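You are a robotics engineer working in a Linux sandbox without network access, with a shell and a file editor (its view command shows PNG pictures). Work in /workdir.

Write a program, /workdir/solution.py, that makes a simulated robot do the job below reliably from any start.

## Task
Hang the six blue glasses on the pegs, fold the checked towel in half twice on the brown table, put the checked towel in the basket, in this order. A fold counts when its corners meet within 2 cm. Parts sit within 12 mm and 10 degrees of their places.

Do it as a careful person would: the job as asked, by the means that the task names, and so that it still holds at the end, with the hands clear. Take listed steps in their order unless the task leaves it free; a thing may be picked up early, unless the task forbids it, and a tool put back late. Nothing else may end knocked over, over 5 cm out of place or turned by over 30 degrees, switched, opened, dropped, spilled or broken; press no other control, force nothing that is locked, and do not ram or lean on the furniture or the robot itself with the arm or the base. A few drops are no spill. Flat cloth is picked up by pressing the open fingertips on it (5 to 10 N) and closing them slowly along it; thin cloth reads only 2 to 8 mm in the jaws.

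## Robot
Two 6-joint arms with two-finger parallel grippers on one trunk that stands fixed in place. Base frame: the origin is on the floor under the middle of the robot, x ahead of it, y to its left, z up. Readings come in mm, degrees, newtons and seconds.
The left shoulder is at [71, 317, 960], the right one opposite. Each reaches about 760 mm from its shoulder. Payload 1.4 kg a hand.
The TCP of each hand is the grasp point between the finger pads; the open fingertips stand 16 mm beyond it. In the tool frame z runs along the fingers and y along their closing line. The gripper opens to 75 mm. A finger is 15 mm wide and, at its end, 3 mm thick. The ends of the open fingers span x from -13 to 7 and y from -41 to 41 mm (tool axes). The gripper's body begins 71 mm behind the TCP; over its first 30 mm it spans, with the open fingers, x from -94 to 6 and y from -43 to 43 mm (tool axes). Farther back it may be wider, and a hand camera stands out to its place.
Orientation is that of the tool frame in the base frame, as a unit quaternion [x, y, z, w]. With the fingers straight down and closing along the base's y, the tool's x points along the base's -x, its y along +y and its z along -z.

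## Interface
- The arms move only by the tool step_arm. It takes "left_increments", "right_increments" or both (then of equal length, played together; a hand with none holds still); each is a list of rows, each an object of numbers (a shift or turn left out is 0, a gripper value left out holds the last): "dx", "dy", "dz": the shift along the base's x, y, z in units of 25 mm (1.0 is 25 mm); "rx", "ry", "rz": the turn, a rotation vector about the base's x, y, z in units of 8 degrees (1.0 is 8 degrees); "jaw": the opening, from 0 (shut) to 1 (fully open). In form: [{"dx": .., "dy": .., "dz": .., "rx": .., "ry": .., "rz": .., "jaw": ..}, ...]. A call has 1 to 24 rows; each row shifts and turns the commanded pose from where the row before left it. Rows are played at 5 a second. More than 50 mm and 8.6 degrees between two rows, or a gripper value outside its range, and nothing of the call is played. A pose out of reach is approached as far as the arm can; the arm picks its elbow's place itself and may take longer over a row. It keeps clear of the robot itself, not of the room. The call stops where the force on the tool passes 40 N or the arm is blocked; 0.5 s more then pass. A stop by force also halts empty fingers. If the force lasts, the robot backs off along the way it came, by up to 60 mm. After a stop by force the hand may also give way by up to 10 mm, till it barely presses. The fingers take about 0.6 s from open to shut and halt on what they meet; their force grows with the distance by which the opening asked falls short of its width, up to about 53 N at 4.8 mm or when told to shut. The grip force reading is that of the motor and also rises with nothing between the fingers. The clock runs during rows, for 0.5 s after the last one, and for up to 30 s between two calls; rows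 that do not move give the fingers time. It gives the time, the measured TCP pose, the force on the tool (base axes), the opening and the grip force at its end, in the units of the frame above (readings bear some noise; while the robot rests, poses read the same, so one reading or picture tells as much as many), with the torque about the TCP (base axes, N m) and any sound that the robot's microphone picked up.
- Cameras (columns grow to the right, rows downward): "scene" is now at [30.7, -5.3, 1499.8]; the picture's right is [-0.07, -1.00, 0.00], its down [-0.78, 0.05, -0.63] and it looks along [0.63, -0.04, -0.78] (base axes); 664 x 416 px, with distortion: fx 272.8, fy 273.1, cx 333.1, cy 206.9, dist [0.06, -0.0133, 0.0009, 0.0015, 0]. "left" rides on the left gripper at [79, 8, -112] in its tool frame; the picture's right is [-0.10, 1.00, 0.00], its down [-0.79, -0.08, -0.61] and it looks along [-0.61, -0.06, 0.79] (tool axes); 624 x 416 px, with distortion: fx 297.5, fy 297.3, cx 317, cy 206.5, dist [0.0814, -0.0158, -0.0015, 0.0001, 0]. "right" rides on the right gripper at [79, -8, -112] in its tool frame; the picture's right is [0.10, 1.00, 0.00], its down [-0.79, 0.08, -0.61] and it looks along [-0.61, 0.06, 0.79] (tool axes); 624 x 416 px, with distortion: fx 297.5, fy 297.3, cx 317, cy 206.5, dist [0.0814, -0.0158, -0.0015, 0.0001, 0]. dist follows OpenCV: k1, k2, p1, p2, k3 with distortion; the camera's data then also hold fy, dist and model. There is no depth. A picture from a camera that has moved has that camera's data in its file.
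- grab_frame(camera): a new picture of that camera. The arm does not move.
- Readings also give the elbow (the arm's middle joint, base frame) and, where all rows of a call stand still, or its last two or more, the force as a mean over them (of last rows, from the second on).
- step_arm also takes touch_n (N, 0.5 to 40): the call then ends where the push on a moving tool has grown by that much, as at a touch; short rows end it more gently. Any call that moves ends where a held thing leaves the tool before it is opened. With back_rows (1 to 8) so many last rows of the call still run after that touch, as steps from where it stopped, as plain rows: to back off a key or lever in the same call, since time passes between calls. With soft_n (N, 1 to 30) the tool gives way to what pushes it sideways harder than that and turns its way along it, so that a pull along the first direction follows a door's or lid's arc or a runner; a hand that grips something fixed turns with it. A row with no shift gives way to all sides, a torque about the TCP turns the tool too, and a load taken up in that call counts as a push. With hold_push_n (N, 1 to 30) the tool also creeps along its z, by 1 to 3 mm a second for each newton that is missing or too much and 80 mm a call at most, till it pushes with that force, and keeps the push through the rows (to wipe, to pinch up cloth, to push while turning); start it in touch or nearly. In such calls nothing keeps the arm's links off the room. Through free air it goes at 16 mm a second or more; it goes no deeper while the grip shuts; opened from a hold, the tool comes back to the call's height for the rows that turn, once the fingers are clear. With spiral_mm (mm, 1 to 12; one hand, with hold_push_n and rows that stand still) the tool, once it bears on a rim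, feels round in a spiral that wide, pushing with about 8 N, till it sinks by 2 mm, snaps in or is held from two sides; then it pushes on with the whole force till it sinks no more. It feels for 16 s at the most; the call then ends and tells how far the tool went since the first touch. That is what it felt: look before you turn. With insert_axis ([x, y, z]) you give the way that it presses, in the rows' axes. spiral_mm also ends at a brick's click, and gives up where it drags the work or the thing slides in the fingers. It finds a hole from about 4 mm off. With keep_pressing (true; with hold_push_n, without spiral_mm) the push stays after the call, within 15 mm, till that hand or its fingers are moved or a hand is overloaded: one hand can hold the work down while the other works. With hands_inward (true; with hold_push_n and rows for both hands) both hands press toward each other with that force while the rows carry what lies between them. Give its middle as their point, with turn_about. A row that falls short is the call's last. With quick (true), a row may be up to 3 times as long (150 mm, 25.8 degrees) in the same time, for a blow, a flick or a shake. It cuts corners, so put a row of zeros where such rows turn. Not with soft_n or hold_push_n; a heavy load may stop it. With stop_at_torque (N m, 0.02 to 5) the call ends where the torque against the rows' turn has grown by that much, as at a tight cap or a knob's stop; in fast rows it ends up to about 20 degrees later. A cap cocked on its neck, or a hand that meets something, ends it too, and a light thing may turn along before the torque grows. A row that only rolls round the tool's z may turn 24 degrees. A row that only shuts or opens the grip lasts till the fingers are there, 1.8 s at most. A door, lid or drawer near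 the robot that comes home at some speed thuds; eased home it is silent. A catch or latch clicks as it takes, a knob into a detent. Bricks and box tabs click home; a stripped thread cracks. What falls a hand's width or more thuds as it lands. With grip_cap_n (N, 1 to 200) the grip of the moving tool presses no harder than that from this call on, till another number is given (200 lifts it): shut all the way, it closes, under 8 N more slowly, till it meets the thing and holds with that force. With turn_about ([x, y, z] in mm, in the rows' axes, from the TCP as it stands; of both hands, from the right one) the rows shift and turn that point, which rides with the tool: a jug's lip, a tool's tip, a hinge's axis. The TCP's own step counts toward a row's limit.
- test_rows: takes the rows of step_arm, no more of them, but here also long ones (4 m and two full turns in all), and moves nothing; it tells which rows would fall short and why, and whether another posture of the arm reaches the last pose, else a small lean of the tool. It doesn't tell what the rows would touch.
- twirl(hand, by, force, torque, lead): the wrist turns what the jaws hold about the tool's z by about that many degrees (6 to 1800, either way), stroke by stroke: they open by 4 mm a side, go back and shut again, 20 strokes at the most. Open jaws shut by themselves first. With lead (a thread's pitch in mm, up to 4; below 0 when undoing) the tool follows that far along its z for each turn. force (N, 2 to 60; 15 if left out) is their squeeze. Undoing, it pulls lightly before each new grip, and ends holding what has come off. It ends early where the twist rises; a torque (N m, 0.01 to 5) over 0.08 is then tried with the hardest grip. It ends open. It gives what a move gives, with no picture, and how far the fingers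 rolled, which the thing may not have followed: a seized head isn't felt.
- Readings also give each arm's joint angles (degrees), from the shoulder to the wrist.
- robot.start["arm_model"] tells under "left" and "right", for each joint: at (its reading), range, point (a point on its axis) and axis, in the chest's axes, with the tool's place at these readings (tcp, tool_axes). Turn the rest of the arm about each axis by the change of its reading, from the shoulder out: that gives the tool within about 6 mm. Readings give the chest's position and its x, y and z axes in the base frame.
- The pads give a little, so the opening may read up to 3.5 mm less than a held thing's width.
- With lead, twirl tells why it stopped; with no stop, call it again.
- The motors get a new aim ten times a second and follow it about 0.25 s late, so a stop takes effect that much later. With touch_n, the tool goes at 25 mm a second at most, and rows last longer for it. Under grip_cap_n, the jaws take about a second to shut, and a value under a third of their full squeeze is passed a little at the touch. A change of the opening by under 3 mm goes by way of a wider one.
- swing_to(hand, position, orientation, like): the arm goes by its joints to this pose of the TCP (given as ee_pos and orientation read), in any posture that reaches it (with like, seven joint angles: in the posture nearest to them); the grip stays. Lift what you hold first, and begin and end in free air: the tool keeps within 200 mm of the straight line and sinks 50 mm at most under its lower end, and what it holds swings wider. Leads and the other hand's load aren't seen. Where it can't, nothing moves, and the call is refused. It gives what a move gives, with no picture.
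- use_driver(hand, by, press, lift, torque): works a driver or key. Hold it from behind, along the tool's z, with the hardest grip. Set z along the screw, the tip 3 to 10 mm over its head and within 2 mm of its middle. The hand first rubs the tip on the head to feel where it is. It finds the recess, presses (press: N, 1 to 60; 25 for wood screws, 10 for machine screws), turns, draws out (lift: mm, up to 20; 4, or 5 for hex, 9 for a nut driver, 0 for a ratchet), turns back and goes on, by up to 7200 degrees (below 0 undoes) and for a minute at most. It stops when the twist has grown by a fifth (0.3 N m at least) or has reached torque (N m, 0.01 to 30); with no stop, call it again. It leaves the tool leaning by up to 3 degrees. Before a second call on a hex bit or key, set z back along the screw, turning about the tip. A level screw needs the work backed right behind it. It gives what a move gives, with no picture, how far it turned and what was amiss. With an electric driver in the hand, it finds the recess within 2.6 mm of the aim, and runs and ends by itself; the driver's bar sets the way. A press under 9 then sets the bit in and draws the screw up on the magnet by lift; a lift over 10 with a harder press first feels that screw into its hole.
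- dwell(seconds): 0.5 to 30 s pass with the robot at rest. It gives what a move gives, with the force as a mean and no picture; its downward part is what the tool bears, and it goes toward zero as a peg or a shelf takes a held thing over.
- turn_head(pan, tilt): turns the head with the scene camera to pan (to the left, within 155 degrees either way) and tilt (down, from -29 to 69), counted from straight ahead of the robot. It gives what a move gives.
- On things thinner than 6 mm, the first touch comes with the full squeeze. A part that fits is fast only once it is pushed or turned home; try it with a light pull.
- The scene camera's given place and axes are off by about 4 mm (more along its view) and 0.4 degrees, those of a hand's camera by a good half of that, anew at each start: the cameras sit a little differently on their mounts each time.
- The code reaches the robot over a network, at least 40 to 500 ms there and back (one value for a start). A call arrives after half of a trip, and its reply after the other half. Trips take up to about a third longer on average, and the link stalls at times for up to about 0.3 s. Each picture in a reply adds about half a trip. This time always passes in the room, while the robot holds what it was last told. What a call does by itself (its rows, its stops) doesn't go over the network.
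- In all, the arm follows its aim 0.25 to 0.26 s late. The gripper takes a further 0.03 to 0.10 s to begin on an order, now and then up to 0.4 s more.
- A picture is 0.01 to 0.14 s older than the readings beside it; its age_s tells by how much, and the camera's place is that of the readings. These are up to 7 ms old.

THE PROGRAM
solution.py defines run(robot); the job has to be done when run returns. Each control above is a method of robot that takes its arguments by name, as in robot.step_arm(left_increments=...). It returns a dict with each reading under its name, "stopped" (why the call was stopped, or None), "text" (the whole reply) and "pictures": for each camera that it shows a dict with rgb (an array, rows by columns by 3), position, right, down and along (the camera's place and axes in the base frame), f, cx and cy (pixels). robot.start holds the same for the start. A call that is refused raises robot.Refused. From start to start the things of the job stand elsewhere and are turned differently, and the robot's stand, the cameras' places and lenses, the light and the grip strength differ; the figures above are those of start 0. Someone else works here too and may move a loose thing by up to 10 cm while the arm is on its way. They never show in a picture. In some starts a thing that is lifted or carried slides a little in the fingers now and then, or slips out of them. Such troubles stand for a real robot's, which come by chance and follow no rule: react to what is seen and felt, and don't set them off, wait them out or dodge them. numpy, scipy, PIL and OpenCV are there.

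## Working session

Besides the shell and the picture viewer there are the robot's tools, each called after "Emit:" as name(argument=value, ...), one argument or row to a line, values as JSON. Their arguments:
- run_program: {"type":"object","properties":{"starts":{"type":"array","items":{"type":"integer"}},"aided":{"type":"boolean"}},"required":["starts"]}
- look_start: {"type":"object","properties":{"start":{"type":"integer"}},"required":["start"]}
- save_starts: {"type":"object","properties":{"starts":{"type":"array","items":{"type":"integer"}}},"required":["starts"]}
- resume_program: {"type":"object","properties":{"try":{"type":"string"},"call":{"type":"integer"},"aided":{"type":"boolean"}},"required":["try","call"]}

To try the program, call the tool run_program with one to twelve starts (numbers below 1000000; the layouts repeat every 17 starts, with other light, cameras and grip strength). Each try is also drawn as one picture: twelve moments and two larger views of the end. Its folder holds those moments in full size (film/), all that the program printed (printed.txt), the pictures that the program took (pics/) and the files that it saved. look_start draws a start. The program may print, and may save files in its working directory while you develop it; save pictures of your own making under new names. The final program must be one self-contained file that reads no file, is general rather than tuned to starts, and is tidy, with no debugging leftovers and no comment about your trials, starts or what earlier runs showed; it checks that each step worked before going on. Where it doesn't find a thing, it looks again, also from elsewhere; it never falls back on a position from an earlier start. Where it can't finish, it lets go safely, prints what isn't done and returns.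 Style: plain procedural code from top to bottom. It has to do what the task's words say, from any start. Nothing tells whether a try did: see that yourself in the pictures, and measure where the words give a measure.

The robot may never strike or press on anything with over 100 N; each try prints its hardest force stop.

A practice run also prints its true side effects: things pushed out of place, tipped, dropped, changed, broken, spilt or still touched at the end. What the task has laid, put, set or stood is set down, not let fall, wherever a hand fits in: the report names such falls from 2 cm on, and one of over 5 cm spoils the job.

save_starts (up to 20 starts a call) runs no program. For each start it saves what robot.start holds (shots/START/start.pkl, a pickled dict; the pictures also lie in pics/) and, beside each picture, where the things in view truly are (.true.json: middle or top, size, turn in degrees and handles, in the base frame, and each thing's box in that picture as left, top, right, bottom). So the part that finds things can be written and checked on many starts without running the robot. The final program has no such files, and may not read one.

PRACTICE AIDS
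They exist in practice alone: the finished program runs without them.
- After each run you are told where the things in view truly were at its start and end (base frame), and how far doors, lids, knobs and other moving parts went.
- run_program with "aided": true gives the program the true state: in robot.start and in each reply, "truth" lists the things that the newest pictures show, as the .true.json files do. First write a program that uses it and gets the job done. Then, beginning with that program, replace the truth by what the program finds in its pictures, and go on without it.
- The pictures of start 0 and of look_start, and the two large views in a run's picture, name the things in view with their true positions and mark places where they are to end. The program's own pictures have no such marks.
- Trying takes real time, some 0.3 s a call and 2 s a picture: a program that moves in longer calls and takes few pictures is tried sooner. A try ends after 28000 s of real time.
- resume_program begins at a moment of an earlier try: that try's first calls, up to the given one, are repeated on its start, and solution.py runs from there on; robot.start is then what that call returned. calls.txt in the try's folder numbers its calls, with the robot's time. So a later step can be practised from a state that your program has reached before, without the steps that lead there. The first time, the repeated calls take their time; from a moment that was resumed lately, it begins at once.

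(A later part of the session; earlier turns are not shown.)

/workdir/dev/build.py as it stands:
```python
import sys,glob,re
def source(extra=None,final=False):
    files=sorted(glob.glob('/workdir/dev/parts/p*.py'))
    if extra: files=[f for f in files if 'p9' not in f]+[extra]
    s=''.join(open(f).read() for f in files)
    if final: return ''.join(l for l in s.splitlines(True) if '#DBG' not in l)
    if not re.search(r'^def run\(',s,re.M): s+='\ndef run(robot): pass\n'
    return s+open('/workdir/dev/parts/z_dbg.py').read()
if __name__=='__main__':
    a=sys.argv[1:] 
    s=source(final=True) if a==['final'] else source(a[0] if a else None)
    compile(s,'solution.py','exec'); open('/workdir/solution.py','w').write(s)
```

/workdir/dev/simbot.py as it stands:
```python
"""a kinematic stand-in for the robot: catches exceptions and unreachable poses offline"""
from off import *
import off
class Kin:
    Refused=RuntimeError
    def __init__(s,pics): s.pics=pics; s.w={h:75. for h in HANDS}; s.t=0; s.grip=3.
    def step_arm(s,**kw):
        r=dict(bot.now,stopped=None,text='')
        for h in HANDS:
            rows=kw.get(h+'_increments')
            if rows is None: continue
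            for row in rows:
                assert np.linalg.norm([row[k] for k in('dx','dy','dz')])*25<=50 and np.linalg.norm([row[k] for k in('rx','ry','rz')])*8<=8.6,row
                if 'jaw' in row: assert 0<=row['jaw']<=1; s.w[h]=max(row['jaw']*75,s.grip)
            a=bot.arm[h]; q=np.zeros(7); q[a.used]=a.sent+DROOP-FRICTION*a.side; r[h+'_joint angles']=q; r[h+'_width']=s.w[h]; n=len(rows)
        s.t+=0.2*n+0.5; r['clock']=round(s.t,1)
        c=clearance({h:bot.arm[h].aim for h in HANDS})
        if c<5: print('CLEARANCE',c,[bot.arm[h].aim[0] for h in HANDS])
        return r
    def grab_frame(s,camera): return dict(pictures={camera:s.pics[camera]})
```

```bash
cd /workdir/dev; ls; cat e14.py; echo ----; cat e15.py; echo ----; cat e_lib.py; echo ---; cat sum.sh; echo ---; cat show6.py; echo ---; cat t_d2.py; cat off.py; nproc
```

```text
an1.py
an2.py
base.py
build.py
cl.py
col.py
col2.py
data1.pkl
e1.py
e10.py
e11.py
e12.py
e12full.py
e13.py
e14.py
e15.py
e16.py
e2.py
e3.py
e4.py
e4_.py
e5.py
e6.py
e7.py
e8.py
e9.py
e_lib.py
efull.py
f10.png
f3.png
f4.png
f5.png
fit1.pkl
fit1.py
fit2.py
fit3.py
fit4.py
fit5.py
gr.py
hem.pkl
lay.pkl
m1.png
m2.png
mkdata.py
mont.py
off.py
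old_p5.txt
ov.py
parts
parts_013
parts_014
parts_023
pol.py
poses.pkl
reach.py
show.py
show2.py
show3.py
show4.py
show5.py
show6.py
sil.py
simbot.py
sum.sh
t_bas.py
t_c.py
t_cal.py
t_cal2.py
t_cal3.py
t_crumple.py
t_d2.py
t_dry.py
t_e10.py
t_e7.py
t_e8.py
t_e9.py
t_ear.py
t_f.py
t_flap.py
t_gl.py
t_hang.py
t_hem.py
t_hem2.py
t_inf.py
t_lane.py
t_lane2.py
t_lane3.py
t_lay.py
t_lay2.py
t_lay3.py
t_lim.py
t_miss.py
t_pat.py
t_play.py
t_play2.py
t_pol.py
t_r.py
t_r1.py
t_reach.py
t_reg.py
t_sp.py
t_top.py
t_tray.py
t_tw.py
t_two.py
t_v.py
t_x.py
t_x1.py
t_x2.py
t_y.py
t_z.py
def trial(h,E,outward,R,opening,roll,press):
    pose=finger_pose(E-outward*(opening/2-9),TABLE,R)
    seen=hover_over({h:pose},opening,200)[h]
    c0=true_corners()
    try: p=edge_line(seen,E,outward,30,35)[0]; E=E+outward*((p-E)@outward)
    except Miss: dbg('no edge')
    R1=turn(np.cross(UP,at(outward,0))*roll)@R
    pose=finger_pose(E-outward*(opening/2-9),TABLE,R1)
    bear_down({h:pose},press); Rn=where(h)[1]; r0=-np.degrees(np.arcsin(Rn[2,1]*np.sign(Rn[:2,1]@outward))); z0=where(h)[0][2]
    slide_jaws({h:-outward*opening/2},0,press); Rn=where(h)[1]; r1=-np.degrees(np.arcsin(Rn[2,1]*np.sign(Rn[:2,1]@outward)))
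    p=bot.arm[h].aim[0]
    follow({h:[raised(bot.arm[h].aim,by) for by in (0,0,3,8,16,24)]})
    go(h,(p+at(-outward*60,85),R),step=18,rest=1); look(h); c=true_corners(); w=width(h)
    dbg('TRIAL opening',opening,'roll',roll,'press',press,'read roll',r0,r1,'z',z0,'before',(c0[0]-c0[3]),'w',w,'->',c[0]-c[3],'z0',c[0,2])
    go(h,(p+at(-outward*3,22),R),(p+at(-outward*3,8),R),step=18,rest=1)
    slide_jaws({h:outward*26},52,0,rows=5)
    return E
def run(robot):
    dbg_resume(robot,'014_start123','folded'); bot.spy=False
    C=strip_corners(see_towel()); (a,b),(c,d)=C[1],C[-1]; outward=unit(a+b-c-d); E=a+(b-a)*.42; R=tool(heading(outward)-90,0)
    for t in [(44,2,16),(44,4,16),(44,0,16),(44,4,7),(44,-2,16),(44,0,7)]:
        E=trial('left',E,outward,R,*t)
----
def strip_end(towel,point,outward,across):
    """The loose corner of the strip's end whose middle lies near point."""
    end=edge_line(towel,point,outward,45,40); side=edge_line(towel,point-outward*60-across*70,-across,40,35)
    return crossing(end,side)
def scoop2(h,E,outward,R,opening,press):
    closing=unit(R[:2,1]); closing*=np.sign(closing@outward)
    R=turn(np.cross(UP,at(closing,0))*2)@R
    pinch({h:finger_pose(E-closing*(opening/2-9),TABLE,R)},{h:-closing*opening/2},press)
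def fold_over(towel,h,end,opening=44,inset=50,sweep=45,press=10):
    C=strip_corners(towel); (a,b),(c,d)=C[end],C[-end]; outward=unit(a+b-c-d); across=unit(b-a+d-c); hold=opening-9
    E=a+across*inset; dbg('corners',a,b,c,d)
    R=next(pinch_ways(h,E-outward*(opening/2-9),outward,opening,k) for k in (0,15,30) if pinch_ways(h,E-outward*(opening/2-9),outward,opening,k))[0][1]
    dbg('az',heading(R[:,1])-90,'tilt',tilt_of(R))
    seen=hover_over({h:finger_pose(E-outward*(opening/2-9),TABLE,R)},opening,200)[h]
    try: a1=strip_end(seen,(a+b)/2,outward,across); dbg('close',a1-a); E=E+a1-a
    except Miss: dbg('no close')
    scoop2(h,E,outward,R,opening,press)
    S=E-outward*hold; G=c+across*inset+outward*(hold+12)
    def above(s,z,more=0): return leaned(h,*finger_pose(S+(G-S)*s-outward*more,TABLE+z,R))
    go(h,above(.22,72),above(.5,125),step=16,rest=2)
    try: c1=strip_end(towel_map(look(h),c,200,1.0),(c+d)/2,-outward,across); dbg('mid',c1-c); G=G+c1-c
    except Miss: dbg('no mid')
    go(h,above(.8,80),above(1,28),step=14,rest=2); settle([h],within=3,tries=1)
    go(h,above(1,12),step=6,rest=1); look(h)
    set_jaws({h:22},rows=4)
    go(h,above(1,9,sweep),step=6,rest=1)
    withdraw([h]); look(h)
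def to_basket(towel,end,opening=50,press=10):
    f=frame_of(towel); h='right'; hold=opening-9; outward=end*f.along; dbg('pad',f.long,f.short,f.filled)
    E=edge_line(towel,f.middle+outward*f.long/2,outward,45)[0]
    R=pinch_ways(h,E-outward*(opening/2-9),outward,opening,15)[0][1]
    seen=hover_over({h:finger_pose(E-outward*(opening/2-9),TABLE,R)},opening,200)[h]
    p=edge_line(seen,E,outward,45)[0]; dbg('edge',(p-E)@outward); E=E+outward*((p-E)@outward)
    scoop2(h,E,outward,R,opening,press)
    L=188-hold; yaw=90*end+wrap(bot.basket[2],90); way=toward(yaw); R1=turn([0,0,yaw-heading(outward)])@R
    last=bot.basket[:2]+way*(108-hold)
    def above(back,height): return leaned(h,*finger_pose(last-way*back,TABLE+height,R1))
    p=bot.arm[h].aim[0]
    if end==1:
        go(h,leaned(h,at(p[:2]-outward*25,TABLE+90),R),leaned(h,at(p[:2]-outward*70,TABLE+L+90),R),step=18,rest=1); look(h)
        go(h,above(L+20,L+90),above(L+25,L+25),above(.6*L,.72*L),step=18,rest=1); look(h)
    else:
        go(h,leaned(h,at(p[:2]+outward*20,TABLE+50),R),above(260,70),above(200,90),step=16,rest=1); look(h)
        go(h,above(110,85),step=14,rest=1); look(h)
    go(h,above(15,48),above(0,20),step=14,rest=2); look(h)
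    slide_jaws({h:way*opening/4},opening/2,0); withdraw([h])
def run(robot):
    dbg_resume(robot,'014_start123','folded'); bot.spy=False
    fold_over(see_towel(),'left',1); towel=see_towel(); score('fold2'); dbg_mark('twice')
    to_basket(towel,1)
    go('right',leaned('right',at(bot.basket,TABLE+130),tool(0,0)),step=44,rest=2,jaw=75); look('right'); score('basket')
----

# ---- fold experiments
def pick(*options): return options[bot.dice.integers(len(options))]
def true_corners(): return np.array(truth('checked towel')['own_corners'])
def tilt_of(R): return np.degrees(np.arccos(min(1,-R[2,2])))
def score(label):
    t=truth('checked towel')
    if t:
        c=true_corners(); d=lambda i,j:round(dist(c[i],c[j]))
        dbg('SCORE',label,'t',bot.now['clock'],'03',d(0,3),'12',d(1,2),'01',d(0,1),'32',d(3,2),'02',d(0,2),'13',d(1,3),'open',t['lies_open'],'top',t['top_z'])
def edge_line(towel,point,outward,half,within=25):
    """The straight piece of outline near point that faces outward."""
    line,seen=outline(towel); side=np.array([outward[1],-outward[0]]); loc=(line-point)@np.c_[side,outward]
    pts=line[(np.abs(loc[:,0])<half)&(np.abs(loc[:,1])<within)&seen]
    if len(pts)<half*.6: raise Miss('an edge of the towel is not to be seen')
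    return fit_line(pts[np.argsort(pts@side)])
def crossing(a,b): return a[0]+a[1]*np.linalg.solve(np.c_[a[1],-b[1]],b[0]-a[0])[0]
def hem_axes(corners):
    along=unit(corners['left']-corners['right']); return along,np.array([along[1],-along[0]])
def near_corners(towel):
    f=frame_of(towel); dbg('frame',f.long,f.short,'area',f.area,'filled',f.filled,heading(f.across))
    if f.area<0.7 or abs(f.long-LONG-5)>25 or f.across[0]<0.9: return None
    line=outline(towel)[0]; out={}
    try:
        near=edge_line(towel,f.middle-f.across*f.short/2,-f.across,140,45)
        for h in HANDS:
            side=edge_line(towel,f.middle-f.across*(f.short/2-110)+f.along*SIDES[h]*f.long/2,f.along*SIDES[h],70,45)
            c=crossing(near,side); ear=np.linalg.norm(line-c,axis=1).min(); skew=np.degrees(np.arcsin(near[1]@side[1]))
            dbg('corner',h,c,'ear',ear,'skew',skew,'stray',near[2],side[2])
            if ear<14 and abs(skew)<9 and max(near[2],side[2])<3: out[h]=c
    except Miss: return None
    if len(out)==2 and abs(dist(*out.values())-LONG)<16: return out
def spread_towel(rounds):
    for k in range(rounds):
        try:
            towel=see_towel(); score('seen')
            corners=near_corners(towel)
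            if corners: return corners
            spread_once(towel,False)
        except Miss as miss:
            dbg('MISS',miss); recover()
    raise Trouble('the towel does not lie open')
def both_poses(spots,closing,opening,askew=0):
    poses=next(itertools.chain.from_iterable(pairs_of_poses(spots,{h:pinch_ways(h,spots[h],closing,opening,0) or pinch_ways(h,spots[h],closing,opening,a) for h in HANDS}) for a in (0,askew)),None)
    if not poses: raise Miss('no room')
    dbg('tilts',[round(tilt_of(R)) for _,R in poses.values()],[round(heading(R[:,1])-90) for _,R in poses.values()])
    return poses
def fold_middles(corners):
    opening,bias=pick(30,40),pick(0,8); dbg('VARIANT fold1',opening,'bias',bias)
    along,out=hem_axes(corners); depth=20
    spots={h:corners[h]+out*SHORT/2-SIDES[h]*along*depth for h in HANDS}
    poses=both_poses(spots,out,opening,15); seen=hover_over(poses,opening,240)
    for h in HANDS:
        inward=-SIDES[h]*along
        near=edge_line(seen[h],corners[h]+inward*70,-out,45); side=edge_line(seen[h],corners[h]+out*100,-inward,75)
        c=crossing(near,side); dbg('close',h,c-corners[h],'truth',min((t[:2]-c for t in true_corners()),key=np.linalg.norm) if truth('checked towel') else None)
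        spots[h]=c+side[1]*np.sign(side[1]@out)*(SHORT/2-bias)+inward*(depth-3)
    pinch({h:finger_pose(spots[h],TABLE,poses[h][1]) for h in HANDS})
    span=dist(*spots.values())-4; L=(SHORT-opening)/2
    axes={h:turn([0,0,bot.site.yaw-heading(out)])@R for h,(_,R) in poses.items()}
    go2=lambda *P,**k:move_through(*[abreast(*p,span,axes) for p in P],**k)
    move_through(lifted(aims(HANDS),50),abreast(SHORT/2,L+45,span,axes),step=20,rest=1)
    go2((170,L+15),(130,.55*L),(10,.55*L),(-10,L+30),(-30,L+15),step=20,rest=2)
    go2((70,.62*L),(150,32),(170,12),step=14,rest=2)
    let_go(HANDS,30)
def pairs_true(f):
    """for each hand: (bottom, top) corner"""
    c=true_corners(); P=sorted(([0,3],[1,2]),key=lambda p:-c[p[0],1])
    return {h:sorted((c[i] for i in p),key=lambda q:bot.lower@[int(np.allclose(q,x)) for x in c]) for h,p in zip(HANDS,P)}
def strip_views(f):
    poses={h:leaned(h,at(f.middle+SIDES[h]*f.along*150+f.across*10,TABLE+110),tool(heading(f.across),0)) for h in HANDS}
    travel({h:[leaned(h,at(p,max(890,p[2])),R),(p,R)] if bot.arm[h].aim[0][2]>880 else [(p,R)] for h,(p,R) in poses.items()},step=44,jaws={h:0 for h in HANDS},rest=2)
    return {h:towel_map(look(h),poses[h][0][:2],200,1.0) for h in HANDS}
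def nudge(f):
    P=pairs_true(f); D={h:(P[h][0]-P[h][1])[:2] for h in HANDS}; dbg('offsets',D)
    if not 7<max(map(np.linalg.norm,D.values()))<60: return False
    press,gain=pick(2,4),1.1; spots={}; shifts={}
    for h in HANDS:
        back=30 if D[h]@f.across<4 else 85
        spots[h]=P[h][1][:2]+f.across*back-SIDES[h]*f.along*28
        shifts[h]=gain*((D[h]@f.across)*f.across+(sum(D.values())@f.along/2)*f.along*(1-back/200))
    dbg('VARIANT nudge',press,shifts)
    poses=both_poses(spots,f.along,0,45); poses={h:raised(p,2) for h,p in poses.items()}
    move_through(lifted(poses,70),step=40); bear_down(poses,press); a={h:where(h)[0] for h in HANDS}
    slide_jaws(shifts,0,press); dbg('moved',{h:where(h)[0]-a[h] for h in HANDS}); withdraw(HANDS)
    return True
def end_of(towel,point,outward,size):
    """The middle of the end of a strip near point, and the way it faces."""
    side=np.array([outward[1],-outward[0]]); end=edge_line(towel,point,outward,size/2-20,50)
    sides=[edge_line(towel,point-outward*50+k*side*size/2,k*side,32,45) for k in (-1,1)]
    c=[crossing(end,s) for s in sides]; way=unit(sum(s[1]*np.sign(s[1]@outward) for s in sides))
    dbg('end',np.mean(c,0)-point,'width',dist(*c),'turn',heading(way)-heading(outward),'stray',end[2],[round(s[2],1) for s in sides])
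    return np.mean(c,0),way
def scoop(h,point,outward,size,opening,press=PRESS):
    ways=pinch_ways(h,point-outward*(opening/2-8),outward,opening,0); R=ways[0][1]; dbg('scoop tilt',tilt_of(R),'az',heading(R[:,1])-90)
    seen=hover_over({h:finger_pose(point-outward*(opening/2-8),TABLE,R)},opening,200)[h]
    point,way=end_of(seen,point,outward,size)
    pinch({h:finger_pose(point-outward*(opening/2-8),TABLE,R)},{h:-outward*opening/2},press)
    p,R1=where(h); grip=(p+R1@FINGER_MIDDLE)[:2]-point; dbg('grip',grip@np.c_[outward,[outward[1],-outward[0]]])
    return R
def unscoop(h,outward,opening,press):
    slide_jaws({h:outward*opening/2},opening,press); bot.spy and look(h); withdraw([h]); bot.spy and look(h)
def fold_end(f,how):
    opening=pick(36,46); hold=opening-8
    can=lambda h:pinch_ways(h,f.middle+SIDES[h]*f.along*(f.long/2-opening/2+6),f.along,opening,0)
    order=HANDS[::-1] if how=='hang' or f.middle[1]<0 else HANDS
    h=next((h for h in order if can(h)),None)
    if h is None: raise Miss('no hand')
    outward=SIDES[h]*f.along; press=pick(0,0,2); dbg('VARIANT fold2',how,h,opening,'press',press)
    E=f.middle+outward*(f.long/2-3); R=scoop(h,E,outward,140,opening); L=LONG-hold
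    def above(s,height,R1=None): return leaned(h,*finger_pose(E-outward*s,TABLE+height,R if R1 is None else R1))
    if how=='hang':
        go(h,above(70,100),above(130,250),above(130,L+25),above(10,L+20),step=24,rest=3); look('scene')
        go(h,above(100,.8*L),above(220,190),above(285,130),above(235,150),step=18,rest=2); look('scene')
        E,way=end_of(towel_map(look(h),E-outward*80,220,1.0),E-outward*35,outward,140)
        R=turn([0,0,heading(way)-heading(outward)])@R; outward=way
        go(h,above(150,135),above(85,85),above(hold+8,40),above(hold,22),step=14,rest=2); settle([h],within=3,tries=1)
        go(h,above(hold,8 if not press else 3),step=6,rest=1); look(h); unscoop(h,outward,opening,press)
    else:
        go(h,above(80,70),above(140,120),above(190,135),step=16,rest=2); look('scene')
        try: E2,way=end_of(towel_map(look(h),E-outward*280,220,1.0),E-outward*LONG,-outward,140)
        except Miss: E2,way=E-outward*LONG,-outward
        E=E2-way*LONG; outward=-way; far=LONG-hold
        go(h,above(250,115),above(far-35,60),above(far,22),step=14,rest=2); settle([h],within=3,tries=1); dbg('tilt',tilt_of(bot.arm[h].aim[1]))
        go(h,above(far,9),step=6,rest=1); look(h); unscoop(h,way,opening,0)
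def lay_sideways(poses,f,L):
    def above(left,height):
        return {h:leaned(h,at(p[:2]+f.along*left,TABLE+height),R) for h,(p,R) in poses.items()}
    move_through(above(0,L*.6),above(15,L+35),above(L/2+45,L+15),step=20,rest=1); look('scene')
    move_through(above(-10,.62*L),above(-L/2,38),above(-L/2-20,14),step=14,rest=2)
    for h in poses: look(h)
def fold_two(f):
    opening=36; dbg('VARIANT fold2 two')
    for order in (1,-1):
        way={h:f.across*SIDES[h]*order for h in HANDS}
        spots={h:f.middle+way[h]*(70+8-opening/2) for h in HANDS}
        W={h:pinch_ways(h,spots[h],f.across,opening,30) for h in HANDS}
        poses=next((P for P in pairs_of_poses(spots,W) if all(clearance({h:leaned(h,at(p[:2]+f.along*l-way[h]*opening/2,TABLE+z),R) for h,(p,R) in P.items()})>12 for l,z in((135,190),(0,210),(-10,110),(-110,14),(-110,104)))),None)
        if poses: break
    else: dbg('no room for two'); return fold_end(f,pick('hang','over'))
    dbg('tilts',[round(tilt_of(R)) for _,R in poses.values()],[round(heading(R[:,1])-90) for _,R in poses.values()])
    seen=hover_over(poses,opening)
    for h in HANDS:
        e=edge_line(seen[h],f.middle+way[h]*70,way[h],50)[0]; poses[h]=finger_pose(spots[h]+way[h]*((e-f.middle)@way[h]-70),TABLE,poses[h][1])
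    pinch(poses,{h:-way[h]*opening/2 for h in HANDS})
    lay_sideways(aims(HANDS),f,f.long/2-8); slide_jaws({h:way[h]*opening/2 for h in HANDS},opening,0); withdraw(HANDS); look('left')
def into_basket(towel):
    f=frame_of(towel); h='right'; opening=pick(44,56); hold=opening-8; dbg('VARIANT basket',opening,f.long,f.short,f.filled)
    along,out=(f.along,f.across) if abs(f.along[1])>0.7 else (f.across*np.sign(f.across[1]),f.along*np.sign(f.along[0]))
    half=np.abs((f.corners-f.middle)@np.c_[along,out]).max(0)
    if not pinch_ways(h,f.middle-along*(half[0]-opening/2+5),along,opening,0): raise Miss('no way')
    R=scoop(h,f.middle-along*(half[0]-3),-along,140,opening); L=188-hold
    yaw=-90+wrap(bot.basket[2],90); way=toward(yaw); R1=turn([0,0,yaw-heading(-along)])@R
    end=bot.basket[:2]+way*(100-hold)
    def above(back,height): return leaned(h,*finger_pose(end-way*back,TABLE+height,R1))
    p=bot.arm[h].aim[0]
    go(h,leaned(h,at(p[:2]+along*30,TABLE+90),R),leaned(h,at(p[:2]+along*70,TABLE+L+85),R),above(L,L+85),step=20,rest=2); look('scene')
    go(h,above(L+15,L+22),above(.45*L,.66*L),above(15,42),above(0,16),step=14,rest=2); look(h)
    unscoop(h,way,opening,0)
def skip_glasses():
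    bot.stands=[]; v=look('scene'); loose,_=glass_scene(v); P=np.array(loose)[:,:2]; _,d,_=fit_line(P)
    bot.edge,bot.tray=find_edge(v),np.r_[P.mean(0),wrap(heading(d)-90,180)]; dbg('tray',bot.tray); bot.tray_seen=bot.tray[:2]
    seen=bot.stands[-1]; azimuth=bearing('left',seen)
    go('left',leaned('left',at(seen[:2]-135*toward(azimuth),905),tool(azimuth,28)),step=44,rest=2); look('left')
def after_open(corners):
    c=true_corners(); bot.lower=(c[:,0]<np.median(c[:,0]))*1.0
    fold_middles(corners)
    towel=see_towel(); score('fold1'); f=frame_of(towel); dbg('strip',f.long,f.short,f.filled)
    if f.short>185: return
    for _ in range(2):
        strip_views(f)
        if not nudge(f): break
    strip_views(f); dbg('offsets',{h:(p[0]-p[1])[:2] for h,p in pairs_true(f).items()})
    towel=see_towel(); score('nudged'); f=frame_of(towel); dbg_mark('folded'); after_fold(f)
def after_fold(f):
    how=pick('hang','hang','over','two')
    fold_two(f) if how=='two' else fold_end(f,how)
    towel=see_towel(); score('fold2'); dbg_mark('twice')
    if frame_of(towel).long<240: into_basket(towel); park(); look('scene'); score('basket')
---
for d in /workdir/runs/$1_start*; do echo -n "${d##*start}: "; sed -n '/MARK glasses/,$p' $d/log.txt | grep -E 'VARIANT|PINCH|MISS|SCORE|chosen|CRASH|Error' | sed -E "s/SCORE (seen|last).*open ([0-9.]*).*/[\2]/; s/VARIANT //; s/PINCH //; s/'left': /L/; s/'right': /R/; s/chosen ([0-9]*).*/m\1/; s/; the commanded.*//; s/stopped in row//; s/SCORE //; s/ t [0-9.]*//" | cut -c1-110 | tr '\n' ' '; echo; done
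---
import sys,re
from off import *
# show6.py run ... : one row per run, the judged top views, with the places that were pinched next
rows=[]
scale=float(sys.argv[1])
for run in sys.argv[2:]:
    txt=open(f'/workdir/runs/{run}/log.txt').read()
    first=int(re.search(r'MARK glasses call (\d+)',txt).group(1))
    site=re.search(r'site \S+ \[\s*(\S+)\s+(\S+?)\s*\]',txt); cx,cy=float(site.group(1))+160,float(site.group(2))
    row=[]
    for v in load(run):
        m=re.search(r'\[%d\] look scene[^\n]*\nbasket(.*?)(?=look scene|\Z)'%v['call'],txt,re.S)
        if v['name']=='scene' and v['call']>first and m:
            g=plan_grid((cx,cy),230,scale); im=from_above(v,bgr(v),g,752).astype(np.uint8)[::-1,::-1].copy()
            px=lambda q:tuple((len(g)-1-(np.array(q[:2])-g[0,0])/scale)[::-1].astype(int).tolist())
            for a,b in re.findall(r'middle \[(.*?)\] \[(.*?)\]',m.group(1)):
                cv2.circle(im,px(np.fromstring(a,sep=' ')+np.fromstring(b,sep=' ')),4,(0,255,0),-1)
            cv2.putText(im,f"{run[9:]} {v['call']}",(2,12),0,.45,(255,255,255)); row.append(im)
    rows.append(row)
n=max(map(len,rows))
cv2.imwrite('m1.png',np.vstack([np.hstack(r+[r[0]*0]*(n-len(r))) for r in rows]))
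---
# dry run with perfect fake perception
import sys
sys.argv=['','e16.py','pass']
exec(open('t_dry.py').read())
def fake():
    global hover_over,end_near,find_basket,towel_map,edge_line
    edge_line=lambda t,p,o,*a:(p,np.array([o[1],-o[0]]),0)
    towel_map=lambda *a:None
    hover_over=lambda poses,opening=40,half=0:(come_over(poses,{h:opening for h in poses},rest=2),{h:None for h in poses})[1]
    end_near=lambda t,g,d:SimpleNamespace(**vars(g)); find_basket=lambda v:bot.basket
def ends_at(out,half):
    return {h:SimpleNamespace(corner=on_site(out,SIDES[h]*half),inward=-SIDES[h]*bot.site.left,out=bot.site.out,clean=True) for h in HANDS}
def go_all():
    global margins
    bot.folds=0; bot.tray=LAY[L]['tray']; park(); make_room(); park(); fake(); margins=lambda *a:np.zeros(2)
    fold_lengthwise(ends_at(0,188)); park(); e=look_at_ends(ends_at(70,188))[1]; fold_across(e); park()
    e=ends_at(70,130)['right']; e=look_at_ends({'right':e})[1]['right']; put_in_basket(e); park()
real=(hover_over,end_near,find_basket)
seen=set(); LAY=pickle.load(open('lay.pkl','rb'))
for d in sorted(glob.glob('/workdir/runs/01[0-4]_start*'),reverse=True):
    run=os.path.basename(d); L=int(run[9:])%17
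    if L in seen or not os.path.exists(d+'/mark_glasses.pkl'): continue
    seen.add(L); hover_over,end_near,find_basket=real
    c=pickle.load(open(d+'/mark_glasses.pkl','rb'))[0]; print('== layout',L,run)
    dbg=lambda *a:print('  ',*[np.round(x,1) if isinstance(x,float) else x for x in a]) if a[0] in('SHORT','pull','scoop','site','PUSH TRAY') else None
    try: dry(run,c,go_all)
    except Exception as e: print('EXC',repr(e))
"""offline: load the current code and the logs"""
import build,sys,pickle,glob,os
from mont import mont
exec(compile(build.source(),'sol','exec'))
DBG.echo=True
class Fake:
    def __init__(s,start): s.start=start
    def grab_frame(s,camera): return dict(pictures={camera:s.pic})
def fake_look(now,cam,pic):
    bot.now=now; bot.robot.pic=pic; return look(cam)
def load(run,cal=True):
    """list of (call, view, truth)"""
    L=pickle.load(open(f'/workdir/runs/{run}/log.pkl','rb'))
    st=L[0]['r']
    if 'arm_model' not in st: st=pickle.load(open('/workdir/shots/3/start.pkl','rb'))
    connect(Fake(st)); now=st; out=[]
    for e in L:
        if 'clock' in e['r']: now=e['r']
        if e['name']=='grab_frame':
            if e['cal']:
                for h in HANDS: bot.arm[h].errors,bot.arm[h].side=e['cal'][h][:2]
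                bot.head_error=e['head']
            for cam,p in e['r']['pictures'].items():
                v=fake_look(now,cam,dict(p,rgb=cv2.imdecode(p['rgb'],1))); v['call']=e['call']; v['truth']={t['name']:t for t in e['r'].get('truth') or []}; v['all']=e['r'].get('truth') or []; v['now']=now
                out.append(v)
    return out
def bgr(v): return cv2.cvtColor(v['rgb'],cv2.COLOR_RGB2BGR).copy()
2
```

```bash
cd /workdir/runs; ls -d 02*; grep -v '^   \[.*t=' 024*/log.txt | cut -c1-260; python3 --version; cat /workdir/dev/t_dry.py; cat /workdir/dev/t_v.py
```

```text
020_start123
021_start123
022_start123
023_start123
024_start123
   [162] look scene [[399, 140, 751], [399, -235, 757], [387, -239, 763], [400, 135, 758]] 0.5 765.0
tray [393.6 292.8  -7.2] 0.85
basket [ 427.8 -406.2    1.6] 0.8
site 257.0 [308. -62.] 0 [26.6 22.2]
folded? 379.88 148.98 0.89
   [164] look left [[399, 140, 751], [399, -235, 757], [387, -239, 763], [400, 135, 758]] 0.5 765.0
   [165] look right [[399, 140, 751], [399, -235, 757], [387, -239, 763], [400, 135, 758]] 0.5 765.0
ply left top 14.02 wider -4.33 insets [-11.5 -17.3] ear 1.14 stray 0.64
ply right top 12.25 wider -2.84 insets [-13.3   0.7] ear 2.36 stray 0.45
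{'left': [[15, -4], [17, 1]], 'right': [[28, 4], [16, 0]]}
VARIANT inset 60
VARIANT release 24
   [168] look left [[399, 140, 751], [399, -235, 757], [387, -239, 763], [400, 135, 758]] 0.5 765.0
scoop left az -6.51 tilt 0.0 {'left': [[15, -4], [17, 1]]}
PINCH {'left': 9.4}
pull 50 gap 38.42
   [176] look right [[376, 160, 751], [400, -213, 754], [376, -197, 751], [408, 174, 773]] 0.49 801.0
target {'right': [[40, 1], [16, 17]]}
   [181] look left [[347, -46, 753], [401, -213, 754], [376, -197, 751], [395, -153, 779]] 0.3 795.0
   [183] look left [[347, -46, 752], [401, -213, 753], [376, -197, 751], [390, -191, 761]] 0.31 792.0
   [187] look scene [[347, -46, 752], [400, -213, 753], [376, -197, 751], [388, -192, 756]] 0.31 792.0
tray [393.  291.9  -7. ] 0.85
basket [ 427.8 -406.8    1.6] 0.8
site 257.0 [308. -62.] 0 [25.9 22.9]
SCORE fold2 t 412.9 xy 175 xyz 175 rel [[-31, 116, 2], [22, -51, 3], [-2, -35, 1], [10, -30, 6]] open 0.31 top 792.0
folded? 229.5 163.5 0.79
   [189] look right [[347, -46, 752], [400, -213, 753], [376, -197, 751], [388, -192, 756]] 0.31 792.0
PAD width 135.35 margins [31.7 26.4] ear 11.27 stray 2.2 {'right': [[41, -1], [17, 14], [29, 19]]}
VARIANT basket inset 45
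VARIANT basket drag
   [191] look right [[347, -46, 752], [400, -213, 753], [376, -197, 751], [388, -192, 756]] 0.31 792.0
scoop right az -2.45 tilt 0.0 {'right': [[41, -3], [17, 12], [29, 17]]}
PINCH {'right': 3.1}
   [198] look scene [[341, -72, 751], [410, -200, 812], [382, -195, 831], [392, -194, 833]] 0.27 833.0
basket [ 433.  -411.1    2.3] 0.64
   [200] look right [[340, -277, 799], [419, -408, 814], [392, -409, 833], [402, -406, 835]] 0.24 837.0
VARIANT basket release 20
   [204] look right [[339, -333, 755], [422, -461, 785], [395, -462, 804], [405, -459, 805]] 0.26 806.0
   [206] look right [[339, -333, 755], [416, -468, 786], [394, -464, 796], [403, -450, 796]] 0.27 796.0
   [210] look scene [[339, -333, 755], [405, -492, 755], [388, -491, 758], [401, -489, 763]] 0.29 792.0
tray [393.5 292.   -6.9] 0.85
basket [ 428.1 -407.     1.6] 0.59
site 257.0 [308. -62.] 0 [26.1 23. ]
SCORE basket t 457.1 xy 172 xyz 172 rel [[-44, 118, 5], [22, -41, 5], [5, -40, 8], [18, -38, 13]] open 0.29 top 792.0
folded? 192.31 168.35 0.79
   [212] look right [[339, -333, 755], [405, -492, 755], [388, -491, 758], [401, -489, 763]] 0.29 792.0
PAD width 133.13 margins [30.9 16.6] ear 3.25 stray 0.94 {'right': [[35, -3], [18, 0], [31, 0]]}
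END real 307.66
Python 3.13.15
import build,sys
_src=build.source; build.source=lambda *a,**k:_src(sys.argv[1])
exec(open('simbot.py').read().replace('from off import *','exec(open("off.py").read())'))
dbg_call=lambda t:None
def dry(run,call,f):
    global look
    V=[v for v in load(run) if v['call']>=call]; sc=[v for v in V if v['name']=='scene'][0]
    dbg_restore(Kin({}),run,call); bot.spy=False; bot.bunched=[]
    _l=look; look=lambda c:dict(sc,name='scene'); t=time.time()
    try: f()
    except Miss as m: print('MISS',m)
    look=_l; print('cpu %.1f robot %.0f'%(time.time()-t,bot.robot.t))
exec(sys.argv[2])
import sys
from off import *
ims=[];labs=[]
cols=int(sys.argv[1])
for a in sys.argv[2:]:
    run,c=a.split(':'); want=set()
    for x in c.split(','):
        lo,hi=(x.split('-')*2)[:2] if '-' in x else (x,x); want|=set(range(int(lo),int(hi)+1))
    for v in load(run):
        if v['call'] in want:
            im=bgr(v)[:,:624].copy(); t=v['truth'].get('checked towel')
            for i,c in enumerate(t['own_corners'] if t else []):
                p=project(v,np.array(c)).astype(int); cv2.circle(im,tuple(p.tolist()),4,(255,255,0)); cv2.putText(im,str(i),tuple((p+4).tolist()),0,.6,(255,255,0))
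            ims.append(im); labs.append(f"{run[9:]} {v['call']} {v['name']}")
mont(ims,'m1.png',cols,min(1,1560/624/cols),labs)
```

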